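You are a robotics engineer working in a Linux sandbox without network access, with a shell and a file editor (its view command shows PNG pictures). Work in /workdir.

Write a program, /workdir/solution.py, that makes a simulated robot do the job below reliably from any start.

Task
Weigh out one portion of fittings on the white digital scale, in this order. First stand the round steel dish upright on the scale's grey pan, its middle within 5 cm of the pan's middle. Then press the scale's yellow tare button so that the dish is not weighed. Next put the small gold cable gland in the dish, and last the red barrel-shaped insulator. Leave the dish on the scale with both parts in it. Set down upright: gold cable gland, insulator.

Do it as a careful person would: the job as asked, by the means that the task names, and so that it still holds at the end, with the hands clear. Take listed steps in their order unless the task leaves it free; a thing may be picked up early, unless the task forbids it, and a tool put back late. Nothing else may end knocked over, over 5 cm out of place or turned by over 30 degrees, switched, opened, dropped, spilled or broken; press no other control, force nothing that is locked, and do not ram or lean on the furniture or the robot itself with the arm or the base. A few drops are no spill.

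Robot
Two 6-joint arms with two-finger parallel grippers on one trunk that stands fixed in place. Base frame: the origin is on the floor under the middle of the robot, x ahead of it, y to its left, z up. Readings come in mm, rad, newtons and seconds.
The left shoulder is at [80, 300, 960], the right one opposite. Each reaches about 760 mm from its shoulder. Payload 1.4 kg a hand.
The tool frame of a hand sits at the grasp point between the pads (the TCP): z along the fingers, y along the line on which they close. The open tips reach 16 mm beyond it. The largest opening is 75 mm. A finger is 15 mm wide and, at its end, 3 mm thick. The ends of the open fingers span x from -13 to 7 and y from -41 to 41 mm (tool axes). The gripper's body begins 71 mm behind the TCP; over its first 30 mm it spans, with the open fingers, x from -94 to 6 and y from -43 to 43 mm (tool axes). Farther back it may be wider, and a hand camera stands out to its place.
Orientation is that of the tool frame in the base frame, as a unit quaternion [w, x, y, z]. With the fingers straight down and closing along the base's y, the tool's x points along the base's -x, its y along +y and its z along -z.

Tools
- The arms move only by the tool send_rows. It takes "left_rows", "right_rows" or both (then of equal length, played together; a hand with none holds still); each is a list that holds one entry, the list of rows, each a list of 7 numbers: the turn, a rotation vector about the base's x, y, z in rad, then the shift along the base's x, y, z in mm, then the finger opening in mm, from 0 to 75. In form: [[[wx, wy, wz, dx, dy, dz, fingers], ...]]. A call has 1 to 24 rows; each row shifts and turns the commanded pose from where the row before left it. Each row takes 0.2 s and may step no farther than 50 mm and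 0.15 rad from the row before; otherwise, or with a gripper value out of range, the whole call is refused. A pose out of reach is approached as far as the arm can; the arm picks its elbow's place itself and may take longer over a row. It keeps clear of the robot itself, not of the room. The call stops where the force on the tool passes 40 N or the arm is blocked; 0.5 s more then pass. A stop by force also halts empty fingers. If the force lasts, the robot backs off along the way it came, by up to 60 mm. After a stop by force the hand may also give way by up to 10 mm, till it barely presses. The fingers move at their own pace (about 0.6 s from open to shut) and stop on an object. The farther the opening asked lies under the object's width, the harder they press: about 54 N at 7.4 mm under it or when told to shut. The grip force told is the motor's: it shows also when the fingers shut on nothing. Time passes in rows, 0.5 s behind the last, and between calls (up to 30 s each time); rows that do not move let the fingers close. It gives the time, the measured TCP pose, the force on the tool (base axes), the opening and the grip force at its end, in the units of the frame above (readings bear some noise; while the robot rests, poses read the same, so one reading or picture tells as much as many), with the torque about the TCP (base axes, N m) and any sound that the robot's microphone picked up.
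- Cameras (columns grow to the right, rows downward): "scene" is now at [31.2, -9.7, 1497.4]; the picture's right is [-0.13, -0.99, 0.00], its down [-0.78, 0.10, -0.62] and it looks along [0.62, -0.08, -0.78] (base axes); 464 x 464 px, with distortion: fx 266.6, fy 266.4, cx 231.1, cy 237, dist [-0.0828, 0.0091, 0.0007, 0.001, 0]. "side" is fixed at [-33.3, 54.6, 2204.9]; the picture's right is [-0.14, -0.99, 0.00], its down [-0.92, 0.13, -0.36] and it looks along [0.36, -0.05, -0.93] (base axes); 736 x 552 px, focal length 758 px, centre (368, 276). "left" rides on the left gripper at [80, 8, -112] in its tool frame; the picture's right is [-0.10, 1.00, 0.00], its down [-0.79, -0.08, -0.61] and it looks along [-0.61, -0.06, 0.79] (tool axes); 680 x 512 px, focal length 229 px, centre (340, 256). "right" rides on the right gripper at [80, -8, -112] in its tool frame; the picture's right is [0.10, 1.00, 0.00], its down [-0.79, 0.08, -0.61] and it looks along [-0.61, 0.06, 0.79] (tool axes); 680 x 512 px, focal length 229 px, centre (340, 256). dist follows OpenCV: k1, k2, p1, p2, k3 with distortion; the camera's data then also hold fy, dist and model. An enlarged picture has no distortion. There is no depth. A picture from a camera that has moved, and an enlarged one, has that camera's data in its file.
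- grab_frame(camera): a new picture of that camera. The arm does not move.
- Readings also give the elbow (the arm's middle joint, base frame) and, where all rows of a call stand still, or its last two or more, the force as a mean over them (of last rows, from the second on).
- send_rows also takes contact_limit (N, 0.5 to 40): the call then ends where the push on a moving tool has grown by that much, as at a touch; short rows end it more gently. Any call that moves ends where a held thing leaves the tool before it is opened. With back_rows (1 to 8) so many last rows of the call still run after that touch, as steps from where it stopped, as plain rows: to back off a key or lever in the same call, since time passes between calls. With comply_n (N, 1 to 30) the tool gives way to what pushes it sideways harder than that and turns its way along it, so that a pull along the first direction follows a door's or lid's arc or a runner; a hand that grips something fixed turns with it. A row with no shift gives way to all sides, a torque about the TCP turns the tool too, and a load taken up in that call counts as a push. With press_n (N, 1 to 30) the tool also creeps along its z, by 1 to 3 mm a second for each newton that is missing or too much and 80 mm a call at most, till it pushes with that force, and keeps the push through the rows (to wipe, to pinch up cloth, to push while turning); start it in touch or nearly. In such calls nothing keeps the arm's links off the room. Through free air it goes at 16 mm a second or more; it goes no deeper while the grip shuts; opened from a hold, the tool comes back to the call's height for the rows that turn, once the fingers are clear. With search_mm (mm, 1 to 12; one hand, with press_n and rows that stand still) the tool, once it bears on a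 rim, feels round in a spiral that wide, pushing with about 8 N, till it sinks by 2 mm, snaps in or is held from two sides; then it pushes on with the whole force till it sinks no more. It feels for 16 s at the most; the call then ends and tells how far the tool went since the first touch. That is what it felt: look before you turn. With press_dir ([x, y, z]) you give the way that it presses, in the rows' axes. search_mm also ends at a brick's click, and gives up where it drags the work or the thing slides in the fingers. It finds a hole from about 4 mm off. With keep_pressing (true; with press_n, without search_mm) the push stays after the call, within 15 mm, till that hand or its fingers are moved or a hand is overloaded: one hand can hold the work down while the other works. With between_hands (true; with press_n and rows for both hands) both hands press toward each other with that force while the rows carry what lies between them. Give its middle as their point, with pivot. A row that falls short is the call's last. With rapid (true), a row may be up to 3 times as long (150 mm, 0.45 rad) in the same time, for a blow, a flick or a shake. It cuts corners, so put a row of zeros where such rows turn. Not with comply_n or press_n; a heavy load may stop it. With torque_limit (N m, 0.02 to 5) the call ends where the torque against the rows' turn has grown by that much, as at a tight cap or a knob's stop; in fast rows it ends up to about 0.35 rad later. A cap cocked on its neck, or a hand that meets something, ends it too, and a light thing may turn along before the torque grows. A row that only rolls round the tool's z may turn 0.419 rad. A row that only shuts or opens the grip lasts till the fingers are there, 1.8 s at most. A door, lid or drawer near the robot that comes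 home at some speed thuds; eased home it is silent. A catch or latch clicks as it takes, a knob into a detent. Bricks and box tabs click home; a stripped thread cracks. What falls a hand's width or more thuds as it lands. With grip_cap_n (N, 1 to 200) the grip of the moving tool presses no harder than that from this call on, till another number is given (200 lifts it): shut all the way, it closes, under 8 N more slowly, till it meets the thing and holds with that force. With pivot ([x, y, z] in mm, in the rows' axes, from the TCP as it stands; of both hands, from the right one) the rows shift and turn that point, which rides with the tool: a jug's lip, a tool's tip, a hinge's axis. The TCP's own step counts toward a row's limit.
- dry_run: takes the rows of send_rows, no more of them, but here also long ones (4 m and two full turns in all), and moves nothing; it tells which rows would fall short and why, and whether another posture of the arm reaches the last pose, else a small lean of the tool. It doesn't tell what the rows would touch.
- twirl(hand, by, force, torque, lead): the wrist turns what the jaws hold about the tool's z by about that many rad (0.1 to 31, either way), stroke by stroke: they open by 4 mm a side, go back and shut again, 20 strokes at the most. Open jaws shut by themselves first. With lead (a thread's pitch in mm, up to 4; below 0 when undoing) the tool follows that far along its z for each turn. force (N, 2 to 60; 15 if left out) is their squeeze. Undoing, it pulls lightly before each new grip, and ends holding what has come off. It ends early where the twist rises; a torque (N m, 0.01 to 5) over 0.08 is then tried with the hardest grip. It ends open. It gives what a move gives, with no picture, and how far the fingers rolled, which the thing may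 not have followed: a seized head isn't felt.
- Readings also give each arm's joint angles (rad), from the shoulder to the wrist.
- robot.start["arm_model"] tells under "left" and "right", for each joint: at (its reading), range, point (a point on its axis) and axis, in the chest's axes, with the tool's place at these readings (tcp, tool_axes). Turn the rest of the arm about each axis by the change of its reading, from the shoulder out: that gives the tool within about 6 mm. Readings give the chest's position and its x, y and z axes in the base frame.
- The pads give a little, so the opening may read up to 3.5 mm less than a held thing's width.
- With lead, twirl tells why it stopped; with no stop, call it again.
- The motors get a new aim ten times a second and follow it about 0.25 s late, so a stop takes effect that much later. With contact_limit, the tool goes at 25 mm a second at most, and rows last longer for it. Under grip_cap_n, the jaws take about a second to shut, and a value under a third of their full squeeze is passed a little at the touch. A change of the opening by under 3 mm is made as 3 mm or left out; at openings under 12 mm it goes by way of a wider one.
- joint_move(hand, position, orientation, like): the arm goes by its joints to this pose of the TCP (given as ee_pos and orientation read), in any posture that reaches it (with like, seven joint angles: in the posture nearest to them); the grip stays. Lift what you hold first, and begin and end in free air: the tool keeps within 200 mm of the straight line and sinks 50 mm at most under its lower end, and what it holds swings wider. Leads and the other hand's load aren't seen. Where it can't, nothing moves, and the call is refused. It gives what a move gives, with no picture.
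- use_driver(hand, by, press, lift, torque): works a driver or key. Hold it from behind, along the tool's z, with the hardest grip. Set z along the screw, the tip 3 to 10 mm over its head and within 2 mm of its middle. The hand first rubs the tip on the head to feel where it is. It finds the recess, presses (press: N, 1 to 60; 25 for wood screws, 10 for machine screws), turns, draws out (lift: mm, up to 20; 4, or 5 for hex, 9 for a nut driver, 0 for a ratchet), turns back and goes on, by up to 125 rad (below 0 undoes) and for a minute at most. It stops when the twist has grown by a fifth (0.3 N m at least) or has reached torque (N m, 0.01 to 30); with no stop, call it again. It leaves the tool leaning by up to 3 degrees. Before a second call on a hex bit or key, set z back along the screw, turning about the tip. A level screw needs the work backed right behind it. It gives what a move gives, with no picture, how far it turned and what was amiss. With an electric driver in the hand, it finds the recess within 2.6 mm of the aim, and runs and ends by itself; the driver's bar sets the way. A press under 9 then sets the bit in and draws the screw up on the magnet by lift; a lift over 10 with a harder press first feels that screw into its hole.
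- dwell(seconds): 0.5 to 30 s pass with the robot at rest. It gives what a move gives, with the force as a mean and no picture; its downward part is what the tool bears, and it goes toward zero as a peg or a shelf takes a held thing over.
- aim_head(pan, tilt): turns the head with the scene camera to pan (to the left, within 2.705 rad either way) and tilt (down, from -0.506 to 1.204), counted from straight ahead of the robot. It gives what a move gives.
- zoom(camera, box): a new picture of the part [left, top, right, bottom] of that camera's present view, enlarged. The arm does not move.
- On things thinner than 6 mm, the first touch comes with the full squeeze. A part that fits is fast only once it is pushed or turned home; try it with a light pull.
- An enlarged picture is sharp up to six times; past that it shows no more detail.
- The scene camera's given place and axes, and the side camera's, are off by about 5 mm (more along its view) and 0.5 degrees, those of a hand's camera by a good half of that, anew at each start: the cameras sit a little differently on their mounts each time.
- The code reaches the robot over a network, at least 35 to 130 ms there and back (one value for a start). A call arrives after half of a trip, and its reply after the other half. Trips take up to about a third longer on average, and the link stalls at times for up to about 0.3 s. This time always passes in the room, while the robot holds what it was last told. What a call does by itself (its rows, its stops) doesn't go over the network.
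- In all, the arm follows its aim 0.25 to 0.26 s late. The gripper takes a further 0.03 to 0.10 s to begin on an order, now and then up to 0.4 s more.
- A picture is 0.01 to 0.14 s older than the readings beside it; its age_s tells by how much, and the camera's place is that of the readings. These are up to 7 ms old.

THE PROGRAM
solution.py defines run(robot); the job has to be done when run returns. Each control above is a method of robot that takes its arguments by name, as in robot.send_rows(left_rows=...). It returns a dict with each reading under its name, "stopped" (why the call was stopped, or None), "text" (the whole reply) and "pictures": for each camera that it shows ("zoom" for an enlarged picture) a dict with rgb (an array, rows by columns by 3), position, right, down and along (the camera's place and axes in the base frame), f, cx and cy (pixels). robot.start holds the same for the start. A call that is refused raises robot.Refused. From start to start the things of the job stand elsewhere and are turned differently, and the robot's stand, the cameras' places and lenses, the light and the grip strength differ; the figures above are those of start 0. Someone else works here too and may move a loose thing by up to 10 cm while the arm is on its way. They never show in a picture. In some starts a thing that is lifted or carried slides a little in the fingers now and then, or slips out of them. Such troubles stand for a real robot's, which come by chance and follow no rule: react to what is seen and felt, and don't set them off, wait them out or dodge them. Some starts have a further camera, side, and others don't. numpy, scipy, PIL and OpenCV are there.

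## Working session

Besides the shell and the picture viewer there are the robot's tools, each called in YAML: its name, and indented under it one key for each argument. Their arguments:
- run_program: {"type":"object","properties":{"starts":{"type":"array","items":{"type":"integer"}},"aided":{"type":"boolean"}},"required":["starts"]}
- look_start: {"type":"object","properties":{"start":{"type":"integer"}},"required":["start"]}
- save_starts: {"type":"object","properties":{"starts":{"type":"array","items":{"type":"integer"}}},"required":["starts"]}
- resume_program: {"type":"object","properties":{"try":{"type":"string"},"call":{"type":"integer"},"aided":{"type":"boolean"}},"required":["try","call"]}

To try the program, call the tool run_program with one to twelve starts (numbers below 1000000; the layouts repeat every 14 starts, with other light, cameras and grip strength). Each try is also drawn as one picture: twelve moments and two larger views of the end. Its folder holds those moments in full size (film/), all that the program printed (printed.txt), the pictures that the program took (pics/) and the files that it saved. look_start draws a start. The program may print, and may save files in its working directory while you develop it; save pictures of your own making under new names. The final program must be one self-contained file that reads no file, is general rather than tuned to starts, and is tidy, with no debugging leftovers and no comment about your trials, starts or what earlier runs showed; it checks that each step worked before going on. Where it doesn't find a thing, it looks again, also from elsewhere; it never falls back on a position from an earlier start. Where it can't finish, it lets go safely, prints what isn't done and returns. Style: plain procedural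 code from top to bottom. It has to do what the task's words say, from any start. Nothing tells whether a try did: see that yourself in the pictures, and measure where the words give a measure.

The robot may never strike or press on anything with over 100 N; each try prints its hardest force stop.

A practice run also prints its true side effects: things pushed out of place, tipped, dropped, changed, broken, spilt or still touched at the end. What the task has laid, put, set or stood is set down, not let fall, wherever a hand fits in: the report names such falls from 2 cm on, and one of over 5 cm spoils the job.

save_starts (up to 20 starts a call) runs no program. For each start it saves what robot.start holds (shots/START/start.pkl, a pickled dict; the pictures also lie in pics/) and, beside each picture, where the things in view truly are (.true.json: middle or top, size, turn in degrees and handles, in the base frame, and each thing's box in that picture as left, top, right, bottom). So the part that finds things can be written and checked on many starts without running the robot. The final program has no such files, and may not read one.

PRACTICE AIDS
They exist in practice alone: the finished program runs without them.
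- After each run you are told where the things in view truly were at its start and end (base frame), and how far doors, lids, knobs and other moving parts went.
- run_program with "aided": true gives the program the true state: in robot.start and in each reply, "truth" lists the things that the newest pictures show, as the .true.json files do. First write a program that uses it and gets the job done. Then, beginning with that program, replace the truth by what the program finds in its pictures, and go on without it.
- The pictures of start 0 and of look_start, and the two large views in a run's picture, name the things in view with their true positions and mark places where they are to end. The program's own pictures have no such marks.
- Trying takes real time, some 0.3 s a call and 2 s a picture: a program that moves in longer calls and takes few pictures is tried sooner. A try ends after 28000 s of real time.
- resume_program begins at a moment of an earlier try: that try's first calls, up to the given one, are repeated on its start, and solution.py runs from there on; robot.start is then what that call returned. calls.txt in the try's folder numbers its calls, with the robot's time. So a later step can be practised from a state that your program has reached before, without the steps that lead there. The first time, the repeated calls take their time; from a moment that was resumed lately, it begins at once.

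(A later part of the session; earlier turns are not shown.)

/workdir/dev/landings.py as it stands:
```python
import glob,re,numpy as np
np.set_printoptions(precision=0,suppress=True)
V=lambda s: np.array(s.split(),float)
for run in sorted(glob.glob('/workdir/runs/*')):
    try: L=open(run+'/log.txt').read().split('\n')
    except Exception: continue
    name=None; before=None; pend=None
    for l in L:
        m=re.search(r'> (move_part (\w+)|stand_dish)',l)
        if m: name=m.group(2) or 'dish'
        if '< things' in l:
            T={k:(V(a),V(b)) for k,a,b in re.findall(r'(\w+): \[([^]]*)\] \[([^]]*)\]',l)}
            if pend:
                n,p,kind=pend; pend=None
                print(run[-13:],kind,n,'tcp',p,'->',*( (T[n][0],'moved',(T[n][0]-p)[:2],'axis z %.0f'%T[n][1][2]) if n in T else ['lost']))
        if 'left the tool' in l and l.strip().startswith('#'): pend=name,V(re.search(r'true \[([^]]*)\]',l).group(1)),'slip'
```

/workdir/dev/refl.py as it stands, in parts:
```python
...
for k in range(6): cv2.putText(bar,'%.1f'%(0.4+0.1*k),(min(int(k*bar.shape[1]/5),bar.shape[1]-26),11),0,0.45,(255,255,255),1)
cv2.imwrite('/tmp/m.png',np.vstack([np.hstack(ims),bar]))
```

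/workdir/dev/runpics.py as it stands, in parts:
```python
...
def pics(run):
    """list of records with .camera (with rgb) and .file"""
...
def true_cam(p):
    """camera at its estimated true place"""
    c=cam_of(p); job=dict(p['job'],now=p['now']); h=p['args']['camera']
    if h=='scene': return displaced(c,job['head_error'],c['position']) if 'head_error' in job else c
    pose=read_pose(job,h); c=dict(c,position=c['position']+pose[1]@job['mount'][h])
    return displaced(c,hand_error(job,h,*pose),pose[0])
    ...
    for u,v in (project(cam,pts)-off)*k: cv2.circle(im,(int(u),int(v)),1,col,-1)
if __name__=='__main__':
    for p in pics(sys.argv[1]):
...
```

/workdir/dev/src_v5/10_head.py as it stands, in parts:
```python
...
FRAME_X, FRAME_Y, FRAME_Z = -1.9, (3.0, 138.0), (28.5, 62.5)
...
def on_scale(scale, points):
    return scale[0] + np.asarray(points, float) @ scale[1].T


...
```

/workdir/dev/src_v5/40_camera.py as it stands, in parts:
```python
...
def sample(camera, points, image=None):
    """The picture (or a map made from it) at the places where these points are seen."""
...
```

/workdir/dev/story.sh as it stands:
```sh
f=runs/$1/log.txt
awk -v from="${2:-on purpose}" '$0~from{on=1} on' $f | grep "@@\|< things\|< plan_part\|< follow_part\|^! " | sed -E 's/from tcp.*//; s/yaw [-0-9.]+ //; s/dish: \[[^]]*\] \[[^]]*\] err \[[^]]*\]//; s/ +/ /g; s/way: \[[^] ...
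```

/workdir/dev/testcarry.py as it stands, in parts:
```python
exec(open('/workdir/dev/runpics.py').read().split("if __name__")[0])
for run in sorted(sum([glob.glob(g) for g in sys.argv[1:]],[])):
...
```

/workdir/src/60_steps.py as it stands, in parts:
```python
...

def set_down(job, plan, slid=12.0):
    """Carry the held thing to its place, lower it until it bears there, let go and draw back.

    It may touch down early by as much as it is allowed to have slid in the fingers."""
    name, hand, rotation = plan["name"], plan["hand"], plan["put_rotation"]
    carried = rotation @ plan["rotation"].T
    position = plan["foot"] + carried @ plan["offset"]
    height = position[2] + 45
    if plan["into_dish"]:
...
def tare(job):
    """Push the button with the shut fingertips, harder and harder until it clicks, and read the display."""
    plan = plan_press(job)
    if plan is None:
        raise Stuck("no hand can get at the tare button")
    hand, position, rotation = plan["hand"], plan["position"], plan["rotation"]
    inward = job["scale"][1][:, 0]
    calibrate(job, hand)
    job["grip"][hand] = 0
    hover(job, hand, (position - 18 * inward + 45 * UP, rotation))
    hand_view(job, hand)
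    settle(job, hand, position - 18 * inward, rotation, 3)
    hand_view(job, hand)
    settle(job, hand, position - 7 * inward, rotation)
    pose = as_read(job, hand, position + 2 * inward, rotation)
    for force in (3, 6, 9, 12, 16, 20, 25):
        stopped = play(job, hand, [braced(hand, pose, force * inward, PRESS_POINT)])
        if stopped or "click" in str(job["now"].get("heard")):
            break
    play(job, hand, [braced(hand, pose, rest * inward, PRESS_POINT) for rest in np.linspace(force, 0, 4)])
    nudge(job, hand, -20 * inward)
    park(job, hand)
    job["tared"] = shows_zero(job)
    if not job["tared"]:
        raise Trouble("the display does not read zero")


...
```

run_program:
  starts: [42,43,44,45,46,47,48,49,50,51,52,53]

```text
start 42: the program ran to its end; ended at 207 s after 133 calls; force stops 0; side effects: none; picture: runs/024_start42/film.png
truly, at the start (base frame, mm): steel parts dish middle [499.0, 116.0, 881.0], turned 106.0 degrees; counting scale pan top [599.0, -150.0, 957.0], turned -90.0 degrees; counting scale tare button middle [433.0, -175.0, 914.0], slid to -0.0 (shut 0.0, open 4.0); gold cable gland middle [347.0, -229.0, 877.0], turned -179.0 degrees; parts dish top [499.0, 116.0, 874.0], turned 106.0 degrees; busbar insulator middle [367.0, 83.0, 880.0], turned 150.0 degrees; terminal block middle [415.0, -370.0, 885.0], turned -90.0 degrees; article dial middle [429.0, -245.0, 892.0], turned to 0.0 degrees (shut 0.0, open 120.0); terminal block middle [415.0, -420.0, 885.0], turned -90.0 degrees; terminal block middle [415.0, -470.0, 885.0], turned -90.0 degrees; terminal block middle [415.0, -520.0, 885.0], turned -90.0 degrees; store counter second drawer middle [538.0, -375.0, 735.0], slid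 to 0.0 (shut 0.0, open 360.0); counting scale middle [589.0, -150.0, 908.0], turned -90.0 degrees; white-tab relay middle [379.0, -630.0, 888.0], turned -90.0 degrees; store counter first drawer middle [538.0, 575.0, 735.0], slid to 0.0 (shut 0.0, open 360.0); booking dial middle [735.0, 380.0, 898.0], turned to -0.0 degrees (shut 0.0, open 120.0)
truly, at the end (base frame, mm): steel parts dish middle [601.0, -146.0, 978.0], turned 90.0 degrees; counting scale pan top [599.0, -150.0, 957.0], turned -90.0 degrees; counting scale tare button middle [433.0, -175.0, 914.0], slid to -0.0 (shut 0.0, open 4.0); gold cable gland middle [640.0, -155.0, 988.0], turned -131.0 degrees; parts dish top [601.0, -146.0, 971.0], turned 90.0 degrees; busbar insulator middle [584.0, -143.0, 991.0], turned 114.0 degrees; terminal block middle [415.0, -420.0, 885.0], turned -90.0 degrees; terminal block middle [415.0, -370.0, 885.0], turned -90.0 degrees; terminal block middle [415.0, -470.0, 885.0], turned -90.0 degrees; terminal block middle [415.0, -520.0, 885.0], turned -90.0 degrees; article dial middle [429.0, -245.0, 892.0], turned to 0.0 degrees (shut 0.0, open 120.0); white-tab relay middle [379.0, -630.0, 888.0], turned -90.0 degrees; white-tab relay middle [379.0, -685.0, 888.0], turned -90.0 degrees; ticket printer print button middle [625.0, -550.0, 966.0], slid to -0.0 (shut 0.0, open 4.0); white-tab relay middle [379.0, -740.0, 888.0], turned -90.0 degrees; store counter second drawer middle [538.0, -375.0, 735.0], slid to 0.0 (shut 0.0, open 360.0)
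truly, parts that move: counting scale tare button slides from 0 (shut) to 4 (open) mm: -0 at the start, -0 to 3.3 on the way, -0 at the end; article dial turns from 0 (shut) to 120 (open) degrees: 0 at the start, 0 to 0 on the way, 0 at the end; store counter second drawer slides from 0 (shut) to 360 (open) mm: 0 at the start, 0 to 0 on the way, 0 at the end; store counter first drawer slides from 0 (shut) to 360 (open) mm: 0 at the start, 0 to 0 on the way, 0 at the end; booking dial turns from 0 (shut) to 120 (open) degrees: -0 at the start, -0 to -0 on the way, -0 at the end; ticket printer print button slides from 0 (shut) to 4 (open) mm: -0 at the start, -0 to -0 on the way, -0 at the end
The job is done.

start 43: the program ran to its end; ended at 200 s after 134 calls; force stops 0; side effects: none; picture: runs/024_start43/film.png
truly, at the start (base frame, mm): steel parts dish middle [507.0, 110.0, 881.0], turned -62.0 degrees; counting scale pan top [685.0, -157.0, 957.0], turned -90.0 degrees; counting scale tare button middle [519.0, -182.0, 914.0], slid to -0.0 (shut 0.0, open 4.0); gold cable gland middle [474.0, -177.0, 877.0], turned -157.0 degrees; parts dish top [507.0, 110.0, 874.0], turned -62.0 degrees; busbar insulator middle [440.0, -107.0, 880.0], turned -157.0 degrees; article dial middle [515.0, -252.0, 892.0], turned to 0.0 degrees (shut 0.0, open 120.0); terminal block middle [465.0, -420.0, 885.0], turned -90.0 degrees; terminal block middle [465.0, -470.0, 885.0], turned -90.0 degrees; terminal block middle [465.0, -520.0, 885.0], turned -90.0 degrees; store counter second drawer middle [588.0, -425.0, 735.0], slid to 0.0 (shut 0.0, open 360.0); terminal block middle [465.0, -570.0, 885.0], turned -90.0 degrees; counting scale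 middle [675.0, -157.0, 908.0], turned -90.0 degrees; store counter first drawer middle [588.0, 525.0, 735.0], slid to 0.0 (shut 0.0, open 360.0); booking dial middle [785.0, 330.0, 898.0], turned to -0.0 degrees (shut 0.0, open 120.0); ticket printer print button middle [675.0, -600.0, 966.0], slid to -0.0 (shut 0.0, open 4.0)
truly, at the end (base frame, mm): steel parts dish middle [654.0, -153.0, 978.0], turned -81.0 degrees; counting scale pan top [685.0, -157.0, 957.0], turned -90.0 degrees; counting scale tare button middle [519.0, -182.0, 914.0], slid to -0.0 (shut 0.0, open 4.0); gold cable gland middle [680.0, -177.0, 988.0], turned -166.0 degrees; parts dish top [654.0, -153.0, 971.0], turned -81.0 degrees; busbar insulator middle [639.0, -151.0, 991.0], turned -169.0 degrees; terminal block middle [465.0, -420.0, 885.0], turned -90.0 degrees; terminal block middle [465.0, -470.0, 885.0], turned -90.0 degrees; terminal block middle [465.0, -520.0, 885.0], turned -90.0 degrees; terminal block middle [465.0, -570.0, 885.0], turned -90.0 degrees; article dial middle [515.0, -252.0, 892.0], turned to 0.0 degrees (shut 0.0, open 120.0); white-tab relay middle [465.0, -637.0, 888.0], turned -90.0 degrees; white-tab relay middle [465.0, -692.0, 888.0], turned -90.0 degrees; white-tab relay middle [465.0, -747.0, 888.0], turned -90.0 degrees; ticket printer print button middle [675.0, -600.0, 966.0], slid to -0.0 (shut 0.0, open 4.0); store counter second drawer middle [588.0, -425.0, 735.0], slid to 0.0 (shut 0.0, open 360.0)
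truly, parts that move: counting scale tare button slides from 0 (shut) to 4 (open) mm: -0 at the start, -0 to 3.9 on the way, -0 at the end; article dial turns from 0 (shut) to 120 (open) degrees: 0 at the start, 0 to 0 on the way, 0 at the end; store counter second drawer slides from 0 (shut) to 360 (open) mm: 0 at the start, 0 to 0 on the way, 0 at the end; store counter first drawer slides from 0 (shut) to 360 (open) mm: 0 at the start, 0 to 0 on the way, 0 at the end; booking dial turns from 0 (shut) to 120 (open) degrees: -0 at the start, -0 to -0 on the way, -0 at the end; ticket printer print button slides from 0 (shut) to 4 (open) mm: -0 at the start, -0 to -0 on the way, -0 at the end
The job is done.

start 44: the program ran to its end; ended at 234 s after 160 calls; force stops 0; side effects: none; picture: runs/024_start44/film.png
truly, at the start (base frame, mm): steel parts dish middle [510.0, 449.0, 881.0], turned -37.0 degrees; counting scale pan top [683.0, 150.0, 957.0], turned -90.0 degrees; counting scale tare button middle [517.0, 125.0, 914.0], slid to -0.0 (shut 0.0, open 4.0); gold cable gland middle [397.0, 73.0, 877.0], turned -155.0 degrees; parts dish top [510.0, 449.0, 874.0], turned -37.0 degrees; busbar insulator middle [464.0, 224.0, 880.0], turned 146.0 degrees; terminal block middle [415.0, -220.0, 885.0], turned -90.0 degrees; white-tab relay middle [463.0, -330.0, 888.0], turned -90.0 degrees; terminal block middle [415.0, -170.0, 885.0], turned -90.0 degrees; white-tab relay middle [463.0, -385.0, 888.0], turned -90.0 degrees; terminal block middle [415.0, -120.0, 885.0], turned -90.0 degrees; white-tab relay middle [463.0, -440.0, 888.0], turned -90.0 degrees; terminal block middle [415.0, -70.0, 885.0], turned -90.0 degrees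; ticket printer print button middle [625.0, -250.0, 966.0], slid to -0.0 (shut 0.0, open 4.0); ticket printer middle [665.0, -250.0, 910.0], turned -90.0 degrees; store counter second drawer middle [538.0, -75.0, 735.0], slid to 0.0 (shut 0.0, open 360.0)
truly, at the end (base frame, mm): steel parts dish middle [653.0, 158.0, 978.0], turned -78.0 degrees; counting scale pan top [683.0, 150.0, 957.0], turned -90.0 degrees; counting scale tare button middle [517.0, 125.0, 914.0], slid to -0.0 (shut 0.0, open 4.0); gold cable gland middle [675.0, 183.0, 988.0], turned -132.0 degrees; parts dish top [653.0, 158.0, 971.0], turned -78.0 degrees; busbar insulator middle [639.0, 145.0, 991.0], turned 152.0 degrees; white-tab relay middle [463.0, -385.0, 888.0], turned -90.0 degrees; white-tab relay middle [463.0, -440.0, 888.0], turned -90.0 degrees; white-tab relay middle [463.0, -330.0, 888.0], turned -90.0 degrees; terminal block middle [415.0, -220.0, 885.0], turned -90.0 degrees; terminal block middle [415.0, -170.0, 885.0], turned -90.0 degrees; terminal block middle [415.0, -120.0, 885.0], turned -90.0 degrees; terminal drawer middle [-23.0, -583.0, 1034.0], slid to 0.0 (shut 0.0, open 208.0); ticket printer print button middle [625.0, -250.0, 966.0], slid to -0.0 (shut 0.0, open 4.0); terminal block middle [415.0, -70.0, 885.0], turned -90.0 degrees; lug drawer middle [-23.0, -583.0, 864.0], slid to 0.0 (shut 0.0, open 208.0)
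truly, parts that move: counting scale tare button slides from 0 (shut) to 4 (open) mm: -0 at the start, -0 to 4 on the way, -0 at the end; ticket printer print button slides from 0 (shut) to 4 (open) mm: -0 at the start, -0 to -0 on the way, -0 at the end; store counter second drawer slides from 0 (shut) to 360 (open) mm: 0 at the start, 0 to 0 on the way, 0 at the end; terminal drawer slides from 0 (shut) to 208 (open) mm: 0 at the start, 0 to 0 on the way, 0 at the end; lug drawer slides from 0 (shut) to 208 (open) mm: 0 at the start, 0 to 0 on the way, 0 at the end; article dial turns from 0 (shut) to 120 (open) degrees: 0 at the start, 0 to 0 on the way, 0 at the end; booking dial turns from 0 (shut) to 120 (open) degrees: 0 at the start, 0 to 0 on the way, 0 at the end
Trying again: the left hand was stopped: stopped in row 7 (left hand): the held thing left the tool; the commanded pose is now the measured one.
The job is done.

start 45: the program ran to its end; ended at 244 s after 151 calls; force stops 0; side effects: none; picture: runs/024_start45/film.png
truly, at the start (base frame, mm): steel parts dish middle [585.0, 225.0, 881.0], turned -132.0 degrees; counting scale pan top [685.0, -49.0, 957.0], turned -90.0 degrees; counting scale tare button middle [519.0, -74.0, 914.0], slid to -0.0 (shut 0.0, open 4.0); gold cable gland middle [451.0, -95.0, 877.0], turned -132.0 degrees; parts dish top [585.0, 225.0, 874.0], turned -132.0 degrees; busbar insulator middle [448.0, 12.0, 880.0], turned 149.0 degrees; terminal block middle [465.0, -320.0, 885.0], turned -90.0 degrees; terminal block middle [465.0, -370.0, 885.0], turned -90.0 degrees; terminal block middle [465.0, -420.0, 885.0], turned -90.0 degrees; terminal block middle [465.0, -470.0, 885.0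], turned -90.0 degrees; article dial middle [515.0, -144.0, 892.0], turned to 0.0 degrees (shut 0.0, open 120.0); white-tab relay middle [465.0, -529.0, 888.0], turned -90.0 degrees; store counter second drawer middle [588.0, -325.0, 735.0], slid to 0.0 (shut 0.0, open 360.0); white-tab relay middle [465.0, -639.0, 888.0], turned -90.0 degrees; ticket printer print button middle [675.0, -500.0, 966.0], slid to -0.0 (shut 0.0, open 4.0); ticket printer middle [715.0, -500.0, 910.0], turned -90.0 degrees
truly, at the end (base frame, mm): steel parts dish middle [659.0, -55.0, 978.0], turned -170.0 degrees; counting scale pan top [685.0, -49.0, 957.0], turned -90.0 degrees; counting scale tare button middle [519.0, -74.0, 914.0], slid to -0.0 (shut 0.0, open 4.0); gold cable gland middle [659.0, -24.0, 988.0], turned -133.0 degrees; parts dish top [659.0, -55.0, 971.0], turned -170.0 degrees; busbar insulator middle [642.0, -71.0, 991.0], turned 145.0 degrees; terminal block middle [465.0, -420.0, 885.0], turned -90.0 degrees; terminal block middle [465.0, -370.0, 885.0], turned -90.0 degrees; terminal block middle [465.0, -470.0, 885.0], turned -90.0 degrees; terminal block middle [465.0, -320.0, 885.0], turned -90.0 degrees; white-tab relay middle [465.0, -529.0, 888.0], turned -90.0 degrees; white-tab relay middle [465.0, -584.0, 888.0], turned -90.0 degrees; white-tab relay middle [465.0, -639.0, 888.0], turned -90.0 degrees; article dial middle [515.0, -144.0, 892.0], turned to 0.0 degrees (shut 0.0, open 120.0); ticket printer print button middle [675.0, -500.0, 966.0], slid to -0.0 (shut 0.0, open 4.0)
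truly, parts that move: counting scale tare button slides from 0 (shut) to 4 (open) mm: -0 at the start, -0 to 4 on the way, -0 at the end; article dial turns from 0 (shut) to 120 (open) degrees: 0 at the start, 0 to 0 on the way, 0 at the end; store counter second drawer slides from 0 (shut) to 360 (open) mm: 0 at the start, 0 to 0 on the way, 0 at the end; ticket printer print button slides from 0 (shut) to 4 (open) mm: -0 at the start, -0 to -0 on the way, -0 at the end; booking dial turns from 0 (shut) to 120 (open) degrees: -0 at the start, -0 to -0 on the way, -0 at the end
The job is done.

start 46: the program ran to its end; ended at 209 s after 148 calls; force stops 0; side effects: none; picture: runs/024_start46/film.png
truly, at the start (base frame, mm): steel parts dish middle [572.0, 157.0, 881.0], turned 157.0 degrees; counting scale pan top [635.0, -192.0, 957.0], turned -90.0 degrees; counting scale tare button middle [469.0, -217.0, 914.0], slid to -0.0 (shut 0.0, open 4.0); gold cable gland middle [347.0, -192.0, 877.0], turned -178.0 degrees; parts dish top [572.0, 157.0, 874.0], turned 157.0 degrees; busbar insulator middle [434.0, -161.0, 880.0], turned 105.0 degrees; terminal block middle [415.0, -370.0, 885.0], turned -90.0 degrees; article dial middle [465.0, -287.0, 892.0], turned to 0.0 degrees (shut 0.0, open 120.0); terminal block middle [415.0, -420.0, 885.0], turned -90.0 degrees; terminal block middle [415.0, -470.0, 885.0], turned -90.0 degrees; terminal block middle [415.0, -520.0, 885.0], turned -90.0 degrees; store counter second drawer middle [538.0, -375.0, 735.0], slid to 0.0 (shut 0.0, open 360.0); counting scale middle [625.0, -192.0, 908.0], turned -90.0 degrees; store counter first drawer middle [538.0, 575.0, 735.0], slid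 to 0.0 (shut 0.0, open 360.0); booking dial middle [735.0, 380.0, 898.0], turned to 0.0 degrees (shut 0.0, open 120.0); white-tab relay middle [415.0, -672.0, 888.0], turned -90.0 degrees
truly, at the end (base frame, mm): steel parts dish middle [634.0, -187.0, 978.0], turned 115.0 degrees; counting scale pan top [635.0, -192.0, 957.0], turned -90.0 degrees; counting scale tare button middle [469.0, -217.0, 914.0], slid to -0.0 (shut 0.0, open 4.0); gold cable gland middle [649.0, -160.0, 988.0], turned -130.0 degrees; parts dish top [634.0, -187.0, 971.0], turned 115.0 degrees; busbar insulator middle [625.0, -199.0, 991.0], turned 105.0 degrees; terminal block middle [415.0, -420.0, 885.0], turned -90.0 degrees; terminal block middle [415.0, -370.0, 885.0], turned -90.0 degrees; terminal block middle [415.0, -470.0, 885.0], turned -90.0 degrees; terminal block middle [415.0, -520.0, 885.0], turned -90.0 degrees; article dial middle [465.0, -287.0, 892.0], turned to 0.0 degrees (shut 0.0, open 120.0); white-tab relay middle [415.0, -672.0, 888.0], turned -90.0 degrees; ticket printer print button middle [625.0, -550.0, 966.0], slid to -0.0 (shut 0.0, open 4.0); white-tab relay middle [415.0, -727.0, 888.0], turned -90.0 degrees; store counter second drawer middle [538.0, -375.0, 735.0], slid to 0.0 (shut 0.0, open 360.0); ticket printer middle [665.0, -550.0, 910.0], turned -90.0 degrees
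truly, parts that move: counting scale tare button slides from 0 (shut) to 4 (open) mm: -0 at the start, -0 to 3.6 on the way, -0 at the end; article dial turns from 0 (shut) to 120 (open) degrees: 0 at the start, 0 to 0 on the way, 0 at the end; store counter second drawer slides from 0 (shut) to 360 (open) mm: 0 at the start, 0 to 0 on the way, 0 at the end; store counter first drawer slides from 0 (shut) to 360 (open) mm: 0 at the start, 0 to 0 on the way, 0 at the end; booking dial turns from 0 (shut) to 120 (open) degrees: 0 at the start, 0 to 0 on the way, 0 at the end; ticket printer print button slides from 0 (shut) to 4 (open) mm: -0 at the start, -0 to -0 on the way, -0 at the end
The job is done.

start 47: the program ran to its end; ended at 208 s after 145 calls; force stops 0; side effects: none; picture: runs/024_start47/film.png
truly, at the start (base frame, mm): steel parts dish middle [550.0, 22.0, 881.0], turned -171.0 degrees; counting scale pan top [666.0, -250.0, 957.0], turned -90.0 degrees; counting scale tare button middle [500.0, -275.0, 914.0], slid to -0.0 (shut 0.0, open 4.0); gold cable gland middle [441.0, -373.0, 877.0], turned 131.0 degrees; parts dish top [550.0, 22.0, 874.0], turned -171.0 degrees; busbar insulator middle [434.0, -189.0, 880.0], turned 99.0 degrees; article dial middle [496.0, -345.0, 892.0], turned to 0.0 degrees (shut 0.0, open 120.0); terminal block middle [415.0, -470.0, 885.0], turned -90.0 degrees; terminal block middle [415.0, -520.0, 885.0], turned -90.0 degrees; terminal block middle [415.0, -570.0, 885.0], turned -90.0 degrees; counting scale middle [656.0, -250.0, 908.0], turned -90.0 degrees; store counter second drawer middle [538.0, -475.0, 735.0], slid to 0.0 (shut 0.0, open 360.0); store counter first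 drawer middle [538.0, 475.0, 735.0], slid to 0.0 (shut 0.0, open 360.0); terminal block middle [415.0, -620.0, 885.0], turned -90.0 degrees; booking dial middle [735.0, 280.0, 898.0], turned to 0.0 degrees (shut 0.0, open 120.0); job tray middle [535.0, 650.0, 890.0], turned -90.0 degrees
truly, at the end (base frame, mm): steel parts dish middle [656.0, -247.0, 978.0], turned 170.0 degrees; counting scale pan top [666.0, -250.0, 957.0], turned -90.0 degrees; counting scale tare button middle [500.0, -275.0, 914.0], slid to -0.0 (shut 0.0, open 4.0); gold cable gland middle [676.0, -276.0, 988.0], turned 142.0 degrees; parts dish top [656.0, -247.0, 971.0], turned 170.0 degrees; busbar insulator middle [645.0, -239.0, 991.0], turned 81.0 degrees; terminal block middle [415.0, -470.0, 885.0], turned -90.0 degrees; terminal block middle [415.0, -520.0, 885.0], turned -90.0 degrees; terminal block middle [415.0, -570.0, 885.0], turned -90.0 degrees; article dial middle [496.0, -345.0, 892.0], turned to 0.0 degrees (shut 0.0, open 120.0); terminal block middle [415.0, -620.0, 885.0], turned -90.0 degrees; job tray middle [535.0, 650.0, 890.0], turned -90.0 degrees; white-tab relay middle [446.0, -730.0, 888.0], turned -90.0 degrees; store counter first drawer middle [538.0, 475.0, 735.0], slid to 0.0 (shut 0.0, open 360.0); store counter second drawer middle [538.0, -475.0, 735.0], slid to 0.0 (shut 0.0, open 360.0); ticket printer print button middle [625.0, -650.0, 966.0], slid to -0.0 (shut 0.0, open 4.0)
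truly, parts that move: counting scale tare button slides from 0 (shut) to 4 (open) mm: -0 at the start, -0 to 4 on the way, -0 at the end; article dial turns from 0 (shut) to 120 (open) degrees: 0 at the start, 0 to 0 on the way, 0 at the end; store counter second drawer slides from 0 (shut) to 360 (open) mm: 0 at the start, 0 to 0 on the way, 0 at the end; store counter first drawer slides from 0 (shut) to 360 (open) mm: 0 at the start, 0 to 0 on the way, 0 at the end; booking dial turns from 0 (shut) to 120 (open) degrees: 0 at the start, 0 to 0 on the way, 0 at the end; ticket printer print button slides from 0 (shut) to 4 (open) mm: -0 at the start, -0 to -0 on the way, -0 at the end
The job is done.

start 48: the program ran to its end; ended at 216 s after 146 calls; force stops 0; side effects: none; picture: runs/024_start48/film.png
truly, at the start (base frame, mm): steel parts dish middle [637.0, 77.0, 881.0], turned 179.0 degrees; counting scale pan top [622.0, -200.0, 957.0], turned -90.0 degrees; counting scale tare button middle [456.0, -225.0, 914.0], slid to -0.0 (shut 0.0, open 4.0); gold cable gland middle [350.0, -119.0, 877.0], turned -33.0 degrees; parts dish top [637.0, 77.0, 874.0], turned 179.0 degrees; busbar insulator middle [368.0, -37.0, 880.0], turned 98.0 degrees; terminal block middle [365.0, -420.0, 885.0], turned -90.0 degrees; article dial middle [452.0, -295.0, 892.0], turned to 0.0 degrees (shut 0.0, open 120.0); terminal block middle [365.0, -470.0, 885.0], turned -90.0 degrees; terminal block middle [365.0, -520.0, 885.0], turned -90.0 degrees; store counter second drawer middle [488.0, -425.0, 735.0], slid to 0.0 (shut 0.0, open 360.0); terminal block middle [365.0, -570.0, 885.0], turned -90.0 degrees; store counter first drawer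 middle [488.0, 525.0, 735.0], slid to 0.0 (shut 0.0, open 360.0); booking dial middle [685.0, 330.0, 898.0], turned to 0.0 degrees (shut 0.0, open 120.0); counting scale middle [612.0, -200.0, 908.0], turned -90.0 degrees; job tray middle [485.0, 700.0, 890.0], turned -90.0 degrees
truly, at the end (base frame, mm): steel parts dish middle [624.0, -197.0, 978.0], turned 160.0 degrees; counting scale pan top [622.0, -200.0, 957.0], turned -90.0 degrees; counting scale tare button middle [456.0, -225.0, 914.0], slid to -0.0 (shut 0.0, open 4.0); gold cable gland middle [655.0, -208.0, 988.0], turned -114.0 degrees; parts dish top [624.0, -197.0, 971.0], turned 160.0 degrees; busbar insulator middle [612.0, -186.0, 991.0], turned 69.0 degrees; terminal block middle [365.0, -420.0, 885.0], turned -90.0 degrees; terminal block middle [365.0, -470.0, 885.0], turned -90.0 degrees; terminal block middle [365.0, -520.0, 885.0], turned -90.0 degrees; terminal block middle [365.0, -570.0, 885.0], turned -90.0 degrees; article dial middle [452.0, -295.0, 892.0], turned to 0.0 degrees (shut 0.0, open 120.0); white-tab relay middle [402.0, -680.0, 888.0], turned -90.0 degrees; ticket printer print button middle [575.0, -600.0, 966.0], slid to -0.0 (shut 0.0, open 4.0); store counter second drawer middle [488.0, -425.0, 735.0], slid to 0.0 (shut 0.0, open 360.0); white-tab relay middle [402.0, -735.0, 888.0], turned -90.0 degrees; job tray middle [485.0, 700.0, 890.0], turned -90.0 degrees
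truly, parts that move: counting scale tare button slides from 0 (shut) to 4 (open) mm: -0 at the start, -0 to 3.4 on the way, -0 at the end; article dial turns from 0 (shut) to 120 (open) degrees: 0 at the start, 0 to 0 on the way, 0 at the end; store counter second drawer slides from 0 (shut) to 360 (open) mm: 0 at the start, 0 to 0 on the way, 0 at the end; store counter first drawer slides from 0 (shut) to 360 (open) mm: 0 at the start, 0 to 0 on the way, 0 at the end; booking dial turns from 0 (shut) to 120 (open) degrees: 0 at the start, 0 to 0 on the way, 0 at the end; ticket printer print button slides from 0 (shut) to 4 (open) mm: -0 at the start, -0 to -0 on the way, -0 at the end; ticket roll cover turns from 0 (shut) to 95 (open) degrees: -0 at the start, -0 to -0 on the way, -0 at the end
The job is done.

start 49: the program ran to its end; ended at 230 s after 153 calls; force stops 0; side effects: none; picture: runs/024_start49/film.png
truly, at the start (base frame, mm): steel parts dish middle [517.0, 246.0, 881.0], turned 173.0 degrees; counting scale pan top [693.0, -50.0, 957.0], turned -90.0 degrees; counting scale tare button middle [527.0, -75.0, 914.0], slid to -0.0 (shut 0.0, open 4.0); gold cable gland middle [378.0, -69.0, 877.0], turned 22.0 degrees; parts dish top [517.0, 246.0, 874.0], turned 173.0 degrees; busbar insulator middle [394.0, 131.0, 880.0], turned 44.0 degrees; terminal block middle [415.0, -320.0, 885.0], turned -90.0 degrees; terminal block middle [415.0, -270.0, 885.0], turned -90.0 degrees; terminal block middle [415.0, -370.0, 885.0], turned -90.0 degrees; terminal block middle [415.0, -420.0, 885.0], turned -90.0 degrees; article dial middle [523.0, -145.0, 892.0], turned to 0.0 degrees (shut 0.0, open 120.0); store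 counter second drawer middle [538.0, -275.0, 735.0], slid to 0.0 (shut 0.0, open 360.0); white-tab relay middle [473.0, -530.0, 888.0], turned -90.0 degrees; white-tab relay middle [473.0, -585.0, 888.0], turned -90.0 degrees; ticket printer print button middle [625.0, -450.0, 966.0], slid to -0.0 (shut 0.0, open 4.0); white-tab relay middle [473.0, -640.0, 888.0], turned -90.0 degrees
truly, at the end (base frame, mm): steel parts dish middle [665.0, -57.0, 978.0], turned 125.0 degrees; counting scale pan top [693.0, -50.0, 957.0], turned -90.0 degrees; counting scale tare button middle [527.0, -75.0, 914.0], slid to -0.0 (shut 0.0, open 4.0); gold cable gland middle [667.0, -24.0, 988.0], turned 32.0 degrees; parts dish top [665.0, -57.0, 971.0], turned 125.0 degrees; busbar insulator middle [642.0, -67.0, 991.0], turned 22.0 degrees; terminal block middle [415.0, -420.0, 885.0], turned -90.0 degrees; terminal block middle [415.0, -370.0, 885.0], turned -90.0 degrees; terminal block middle [415.0, -320.0, 885.0], turned -90.0 degrees; terminal block middle [415.0, -270.0, 885.0], turned -90.0 degrees; white-tab relay middle [473.0, -530.0, 888.0], turned -90.0 degrees; white-tab relay middle [473.0, -585.0, 888.0], turned -90.0 degrees; white-tab relay middle [473.0, -640.0, 888.0], turned -90.0 degrees; ticket printer print button middle [625.0, -450.0, 966.0], slid to -0.0 (shut 0.0, open 4.0); article dial middle [523.0, -145.0, 892.0], turned to 0.0 degrees (shut 0.0, open 120.0); ticket printer middle [665.0, -450.0, 910.0], turned -90.0 degrees
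truly, parts that move: counting scale tare button slides from 0 (shut) to 4 (open) mm: -0 at the start, -0 to 2.8 on the way, -0 at the end; article dial turns from 0 (shut) to 120 (open) degrees: 0 at the start, 0 to 0 on the way, 0 at the end; store counter second drawer slides from 0 (shut) to 360 (open) mm: 0 at the start, 0 to 0 on the way, 0 at the end; ticket printer print button slides from 0 (shut) to 4 (open) mm: -0 at the start, -0 to -0 on the way, -0 at the end; booking dial turns from 0 (shut) to 120 (open) degrees: -0 at the start, -0 to -0 on the way, -0 at the end
The job is done.

start 50: the program ran to its end; ended at 361 s after 218 calls; force stops 0; side effects: none; picture: runs/024_start50/film.png
truly, at the start (base frame, mm): steel parts dish middle [580.0, 124.0, 881.0], turned -156.0 degrees; counting scale pan top [635.0, -147.0, 957.0], turned -90.0 degrees; counting scale tare button middle [469.0, -172.0, 914.0], slid to -0.0 (shut 0.0, open 4.0); gold cable gland middle [410.0, -94.0, 877.0], turned 75.0 degrees; parts dish top [580.0, 124.0, 874.0], turned -156.0 degrees; busbar insulator middle [373.0, -164.0, 880.0], turned -11.0 degrees; terminal block middle [415.0, -420.0, 885.0], turned -90.0 degrees; article dial middle [465.0, -242.0, 892.0], turned to 0.0 degrees (shut 0.0, open 120.0); terminal block middle [415.0, -470.0, 885.0], turned -90.0 degrees; terminal block middle [415.0, -520.0, 885.0], turned -90.0 degrees; terminal block middle [415.0, -570.0, 885.0], turned -90.0 degrees; store counter first drawer middle [538.0, 525.0, 735.0], slid to 0.0 (shut 0.0, open 360.0); store counter second drawer middle [538.0, -425.0, 735.0], slid to 0.0 (shut 0.0, open 360.0); booking dial middle [735.0, 330.0,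 898.0], turned to -0.0 degrees (shut 0.0, open 120.0); counting scale middle [625.0, -147.0, 908.0], turned -90.0 degrees; job tray middle [535.0, 700.0, 890.0], turned -90.0 degrees
truly, at the end (base frame, mm): steel parts dish middle [639.0, -142.0, 978.0], turned -166.0 degrees; counting scale pan top [635.0, -147.0, 957.0], turned -90.0 degrees; counting scale tare button middle [469.0, -172.0, 914.0], slid to -0.0 (shut 0.0, open 4.0); gold cable gland middle [666.0, -167.0, 988.0], turned 73.0 degrees; parts dish top [639.0, -142.0, 971.0], turned -166.0 degrees; busbar insulator middle [631.0, -138.0, 991.0], turned 78.0 degrees; terminal block middle [415.0, -420.0, 885.0], turned -90.0 degrees; terminal block middle [415.0, -470.0, 885.0], turned -90.0 degrees; terminal block middle [415.0, -520.0, 885.0], turned -90.0 degrees; terminal block middle [415.0, -570.0, 885.0], turned -90.0 degrees; article dial middle [465.0, -242.0, 892.0], turned to 0.0 degrees (shut 0.0, open 120.0); white-tab relay middle [415.0, -627.0, 888.0], turned -90.0 degrees; white-tab relay middle [415.0, -682.0, 888.0], turned -90.0 degrees; white-tab relay middle [415.0, -737.0, 888.0], turned -90.0 degrees; ticket printer print button middle [625.0, -600.0, 966.0], slid to -0.0 (shut 0.0, open 4.0); store counter second drawer middle [538.0, -425.0, 735.0], slid to 0.0 (shut 0.0, open 360.0)
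truly, parts that move: counting scale tare button slides from 0 (shut) to 4 (open) mm: -0 at the start, -0 to 2.4 on the way, -0 at the end; article dial turns from 0 (shut) to 120 (open) degrees: 0 at the start, 0 to 0 on the way, 0 at the end; store counter first drawer slides from 0 (shut) to 360 (open) mm: 0 at the start, 0 to 0 on the way, 0 at the end; store counter second drawer slides from 0 (shut) to 360 (open) mm: 0 at the start, 0 to 0 on the way, 0 at the end; booking dial turns from 0 (shut) to 120 (open) degrees: -0 at the start, -0 to -0 on the way, -0 at the end; ticket printer print button slides from 0 (shut) to 4 (open) mm: -0 at the start, -0 to -0 on the way, -0 at the end
Trying again: the right hand was stopped: stopped in row 9 (right hand): the held thing left the tool; the commanded pose is now the measured one.
The job is done.

start 51: the program ran to its end; ended at 209 s after 149 calls; force stops 0; side effects: none; picture: runs/024_start51/film.png
truly, at the start (base frame, mm): steel parts dish middle [466.0, 78.0, 881.0], turned 142.0 degrees; counting scale pan top [645.0, -250.0, 957.0], turned -90.0 degrees; counting scale tare button middle [479.0, -275.0, 914.0], slid to -0.0 (shut 0.0, open 4.0); gold cable gland middle [420.0, -216.0, 877.0], turned -6.0 degrees; parts dish top [466.0, 78.0, 874.0], turned 142.0 degrees; busbar insulator middle [427.0, -68.0, 880.0], turned -180.0 degrees; article dial middle [475.0, -345.0, 892.0], turned to 0.0 degrees (shut 0.0, open 120.0); terminal block middle [465.0, -470.0, 885.0], turned -90.0 degrees; terminal block middle [465.0, -520.0, 885.0], turned -90.0 degrees; store counter first drawer middle [588.0, 475.0, 735.0], slid to 0.0 (shut 0.0, open 360.0); terminal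 block middle [465.0, -570.0, 885.0], turned -90.0 degrees; counting scale middle [635.0, -250.0, 908.0], turned -90.0 degrees; terminal block middle [465.0, -620.0, 885.0], turned -90.0 degrees; store counter second drawer middle [588.0, -475.0, 735.0], slid to 0.0 (shut 0.0, open 360.0); booking dial middle [785.0, 280.0, 898.0], turned to 0.0 degrees (shut 0.0, open 120.0); job tray middle [585.0, 650.0, 890.0], turned -90.0 degrees
truly, at the end (base frame, mm): steel parts dish middle [649.0, -248.0, 978.0], turned 118.0 degrees; counting scale pan top [645.0, -250.0, 957.0], turned -90.0 degrees; counting scale tare button middle [479.0, -275.0, 914.0], slid to -0.0 (shut 0.0, open 4.0); gold cable gland middle [674.0, -276.0, 988.0], turned -10.0 degrees; parts dish top [649.0, -248.0, 971.0], turned 118.0 degrees; busbar insulator middle [635.0, -239.0, 991.0], turned 151.0 degrees; terminal block middle [465.0, -470.0, 885.0], turned -90.0 degrees; article dial middle [475.0, -345.0, 892.0], turned to 0.0 degrees (shut 0.0, open 120.0); terminal block middle [465.0, -520.0, 885.0], turned -90.0 degrees; terminal block middle [465.0, -570.0, 885.0], turned -90.0 degrees; terminal block middle [465.0, -620.0, 885.0], turned -90.0 degrees; white-tab relay middle [425.0, -730.0, 888.0], turned -90.0 degrees; counting scale middle [635.0, -250.0, 908.0], turned -90.0 degrees; job tray middle [585.0, 650.0, 890.0], turned -90.0 degrees; white-tab relay middle [425.0, -785.0, 888.0], turned -90.0 degrees; store counter first drawer middle [588.0, 475.0, 735.0], slid to 0.0 (shut 0.0, open 360.0)
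truly, parts that move: counting scale tare button slides from 0 (shut) to 4 (open) mm: -0 at the start, -0 to 3.7 on the way, -0 at the end; article dial turns from 0 (shut) to 120 (open) degrees: 0 at the start, 0 to 0 on the way, 0 at the end; store counter first drawer slides from 0 (shut) to 360 (open) mm: 0 at the start, 0 to 0 on the way, 0 at the end; store counter second drawer slides from 0 (shut) to 360 (open) mm: 0 at the start, 0 to 0 on the way, 0 at the end; booking dial turns from 0 (shut) to 120 (open) degrees: 0 at the start, 0 to 0 on the way, 0 at the end; ticket printer print button slides from 0 (shut) to 4 (open) mm: -0 at the start, -0 to -0 on the way, -0 at the end
The job is done.

start 52: the program ran to its end; ended at 207 s after 141 calls; force stops 0; side effects: none; picture: runs/024_start52/film.png
truly, at the start (base frame, mm): steel parts dish middle [546.0, 155.0, 881.0], turned -90.0 degrees; counting scale pan top [635.0, -191.0, 957.0], turned -90.0 degrees; counting scale tare button middle [469.0, -216.0, 914.0], slid to -0.0 (shut 0.0, open 4.0); gold cable gland middle [377.0, -244.0, 877.0], turned -159.0 degrees; parts dish top [546.0, 155.0, 874.0], turned -90.0 degrees; busbar insulator middle [389.0, -19.0, 880.0], turned 56.0 degrees; terminal block middle [415.0, -370.0, 885.0], turned -90.0 degrees; article dial middle [465.0, -286.0, 892.0], turned to 0.0 degrees (shut 0.0, open 120.0); terminal block middle [415.0, -420.0, 885.0], turned -90.0 degrees; terminal block middle [415.0, -470.0, 885.0], turned -90.0 degrees; terminal block middle [415.0, -520.0, 885.0], turned -90.0 degrees; store counter second drawer middle [538.0, -375.0, 735.0], slid to 0.0 (shut 0.0, open 360.0); counting scale middle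 [625.0, -191.0, 908.0], turned -90.0 degrees; store counter first drawer middle [538.0, 575.0, 735.0], slid to 0.0 (shut 0.0, open 360.0); booking dial middle [735.0, 380.0, 898.0], turned to 0.0 degrees (shut 0.0, open 120.0); white-tab relay middle [415.0, -671.0, 888.0], turned -90.0 degrees
truly, at the end (base frame, mm): steel parts dish middle [638.0, -188.0, 978.0], turned -120.0 degrees; counting scale pan top [635.0, -191.0, 957.0], turned -90.0 degrees; counting scale tare button middle [469.0, -216.0, 914.0], slid to -0.0 (shut 0.0, open 4.0); gold cable gland middle [660.0, -162.0, 988.0], turned -105.0 degrees; parts dish top [638.0, -188.0, 971.0], turned -120.0 degrees; busbar insulator middle [620.0, -206.0, 991.0], turned 30.0 degrees; terminal block middle [415.0, -420.0, 885.0], turned -90.0 degrees; terminal block middle [415.0, -370.0, 885.0], turned -90.0 degrees; terminal block middle [415.0, -470.0, 885.0], turned -90.0 degrees; terminal block middle [415.0, -520.0, 885.0], turned -90.0 degrees; article dial middle [465.0, -286.0, 892.0], turned to 0.0 degrees (shut 0.0, open 120.0); white-tab relay middle [415.0, -671.0, 888.0], turned -90.0 degrees; ticket printer print button middle [625.0, -550.0, 966.0], slid to -0.0 (shut 0.0, open 4.0); white-tab relay middle [415.0, -726.0, 888.0], turned -90.0 degrees; store counter second drawer middle [538.0, -375.0, 735.0], slid to 0.0 (shut 0.0, open 360.0); ticket printer middle [665.0, -550.0, 910.0], turned -90.0 degrees
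truly, parts that move: counting scale tare button slides from 0 (shut) to 4 (open) mm: -0 at the start, -0 to 4 on the way, -0 at the end; article dial turns from 0 (shut) to 120 (open) degrees: 0 at the start, 0 to 0 on the way, 0 at the end; store counter second drawer slides from 0 (shut) to 360 (open) mm: 0 at the start, 0 to 0 on the way, 0 at the end; store counter first drawer slides from 0 (shut) to 360 (open) mm: 0 at the start, 0 to 0 on the way, 0 at the end; booking dial turns from 0 (shut) to 120 (open) degrees: 0 at the start, 0 to 0 on the way, 0 at the end; ticket printer print button slides from 0 (shut) to 4 (open) mm: -0 at the start, -0 to -0 on the way, -0 at the end; ticket roll cover turns from 0 (shut) to 95 (open) degrees: -0 at the start, -0 to -0 on the way, -0 at the end
The job is done.

start 53: the program ran to its end; ended at 203 s after 144 calls; force stops 0; side effects: none; picture: runs/024_start53/film.png
truly, at the start (base frame, mm): steel parts dish middle [578.0, 55.0, 881.0], turned -167.0 degrees; counting scale pan top [634.0, -200.0, 957.0], turned -90.0 degrees; counting scale tare button middle [468.0, -225.0, 914.0], slid to -0.0 (shut 0.0, open 4.0); gold cable gland middle [405.0, -252.0, 877.0], turned -12.0 degrees; parts dish top [578.0, 55.0, 874.0], turned -167.0 degrees; busbar insulator middle [424.0, -119.0, 880.0], turned 24.0 degrees; article dial middle [464.0, -295.0, 892.0], turned to 0.0 degrees (shut 0.0, open 120.0); terminal block middle [465.0, -420.0, 885.0], turned -90.0 degrees; terminal block middle [465.0, -470.0, 885.0], turned -90.0 degrees; terminal block middle [465.0, -520.0, 885.0], turned -90.0 degrees; terminal block middle [465.0, -570.0, 885.0], turned -90.0 degrees; store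 counter first drawer middle [588.0, 525.0, 735.0], slid to 0.0 (shut 0.0, open 360.0); counting scale middle [624.0, -200.0, 908.0], turned -90.0 degrees; store counter second drawer middle [588.0, -425.0, 735.0], slid to 0.0 (shut 0.0, open 360.0); booking dial middle [785.0, 330.0, 898.0], turned to 0.0 degrees (shut 0.0, open 120.0); job tray middle [585.0, 700.0, 890.0], turned -90.0 degrees
truly, at the end (base frame, mm): steel parts dish middle [637.0, -197.0, 978.0], turned -178.0 degrees; counting scale pan top [634.0, -200.0, 957.0], turned -90.0 degrees; counting scale tare button middle [468.0, -225.0, 914.0], slid to -0.0 (shut 0.0, open 4.0); gold cable gland middle [668.0, -215.0, 988.0], turned 5.0 degrees; parts dish top [637.0, -197.0, 971.0], turned -178.0 degrees; busbar insulator middle [621.0, -195.0, 991.0], turned 12.0 degrees; terminal block middle [465.0, -420.0, 885.0], turned -90.0 degrees; terminal block middle [465.0, -470.0, 885.0], turned -90.0 degrees; article dial middle [464.0, -295.0, 892.0], turned to 0.0 degrees (shut 0.0, open 120.0); terminal block middle [465.0, -520.0, 885.0], turned -90.0 degrees; terminal block middle [465.0, -570.0, 885.0], turned -90.0 degrees; white-tab relay middle [414.0, -680.0, 888.0], turned -90.0 degrees; white-tab relay middle [414.0, -735.0, 888.0], turned -90.0 degrees; counting scale middle [624.0, -200.0, 908.0], turned -90.0 degrees; white-tab relay middle [414.0, -790.0, 888.0], turned -90.0 degrees; ticket printer print button middle [675.0, -600.0, 966.0], slid to -0.0 (shut 0.0, open 4.0)
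truly, parts that move: counting scale tare button slides from 0 (shut) to 4 (open) mm: -0 at the start, -0 to 2.6 on the way, -0 at the end; article dial turns from 0 (shut) to 120 (open) degrees: 0 at the start, 0 to 0 on the way, 0 at the end; store counter first drawer slides from 0 (shut) to 360 (open) mm: 0 at the start, 0 to 0 on the way, 0 at the end; store counter second drawer slides from 0 (shut) to 360 (open) mm: 0 at the start, 0 to 0 on the way, 0 at the end; booking dial turns from 0 (shut) to 120 (open) degrees: 0 at the start, 0 to 0 on the way, 0 at the end; ticket printer print button slides from 0 (shut) to 4 (open) mm: -0 at the start, -0 to -0 on the way, -0 at the end
The job is done.
```

```bash
cd /workdir && export OMP_NUM_THREADS=1 OPENBLAS_NUM_THREADS=1; ls runs/024_start50/film; python3 dev/landings.py | tail -2; bash dev/story.sh 024_start50 "left the tool" 30 | cut -c1-190; cat > dev/tared.py <<'EOF'
exec(open('/workdir/dev/runpics.py').read().split("if __name__")[0])
ims=[]
for run in sorted(sum([glob.glob(g) for g in sys.argv[1:]],[])):
    P=pics(run); Z=[p for p in P if 'shows_zero' in ' '.join(p['stack'])][-1]; c=true_cam(Z); S=Z['job']['scale']
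    y,z=np.meshgrid(np.arange(145,-45,-0.9),np.arange(72,20,-0.9)); pts=on_scale(S,np.stack([0*y+FRAME_X,y,z],-1))
    a=sample(c,pts).astype(np.uint8)[...,::-1]
    Q=[p for p in P if 'set_down' in ' '.join(p['stack']) or 'take' in ' '.join(p['stack'])]
    o=np.ascontiguousarray(a); cv2.putText(o,run.split('start')[1],(2,12),0,0.45,(0,0,255),1); ims.append(o)
n=6
while len(ims)%n: ims.append(ims[0]*0)
cv2.imwrite('/tmp/m.png',np.vstack([np.hstack(ims[i:i+n]) for i in range(0,len(ims),n)]))
EOF
python3 dev/tared.py 'runs/024*' 'runs/023*'
```

```text
00_0s.png
01_17s.png
02_34s.png
03_57s.png
04_75s.png
05_101s.png
06_124s.png
07_159s.png
08_189s.png
09_245s.png
10_305s.png
11_361s.png
s/024_start44 slip dish tcp [543. 362. 992.] -> [523. 437. 881.] moved [-19.  75.] axis z 1
s/024_start50 slip insulator tcp [ 453. -157.  984.] -> [ 434. -162.  878.] moved [-19.  -5.] axis z 0
! move_part Trouble('the right hand was stopped: stopped in row 9 (right hand): the held thing left the tool; the commanded pose is now the measured one')
< things dish: [ 652.9 -143.4 978. ] [0. 0. 1.] gland: [ 680. -167.2 988.5] [0. 0. 1.] insulator: [ 434.1 -162.2 878. ] [-0.6 -0.8 0. ]
 < plan_part {cost: 69.25, hand: right, opening: 66.00, offset: [-17.6 -22.9 3.1], rotation: R(hd 53 tilt 51), foot: [ 434.1 -162.2 860. ], put_rotation: R(hd -54 tilt 39), into_dish: False}
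 < follow_part (0.90, [ 446.1 -146.6 877.5])
 < follow_part (0.88, [ 446. -146.9 876.3])
< things dish: [ 653.1 -143.4 978. ] [0. 0. 1.] gland: [ 680. -167.2 988.5] [0. 0. 1.] insulator: [ 435.4 -161.1 880. ] [-0. -0. -1.]
 < plan_part {cost: 89.32, hand: right, opening: 66.00, offset: [ -3.8 -1.3 -12.1], rotation: R(hd 18 tilt 54), foot: [ 395. -267.7 878. ], put_rotation: R(hd -60 tilt 36), into_dish: False}
 < follow_part (0.94, [ 435.5 -162.4 899.2])
 < follow_part (0.84, [ 435.4 -163.1 898.1])
< things dish: [ 653.3 -143.6 978. ] [0. 0. 1.] gland: [ 680. -167.2 988.5] [0. 0. 1.] insulator: [ 408.4 -282.9 878. ] [ 0.5 -0.9 0. ]
 < plan_part {cost: 59.40, hand: right, opening: 66.00, offset: [ 8.4 -14.5 4.7], rotation: R(hd 120 tilt 21), foot: [ 640.5 -139.4 973.8], put_rotation: R(hd -12 tilt 60), into_dish: True}
 < plan_part {cost: 63.67, hand: right, opening: 54.00, offset: [ 13.3 -23. 4.8], rotation: R(hd 120 tilt 18), foot: [ 631.8 -143.6 972.9], put_rotation: R(hd 0 tilt 66), into_dish: True}
 < follow_part (0.93, [ 395.2 -265.6 877.6])
 < follow_part (0.89, [ 395.2 -265.6 877.6])
< things dish: [ 652.9 -143.4 978. ] [0. 0. 1.] gland: [ 680. -167.8 988.5] [0. 0. 1.] insulator: [ 644.8 -138.7 991. ] [0. 0. 1.]
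```

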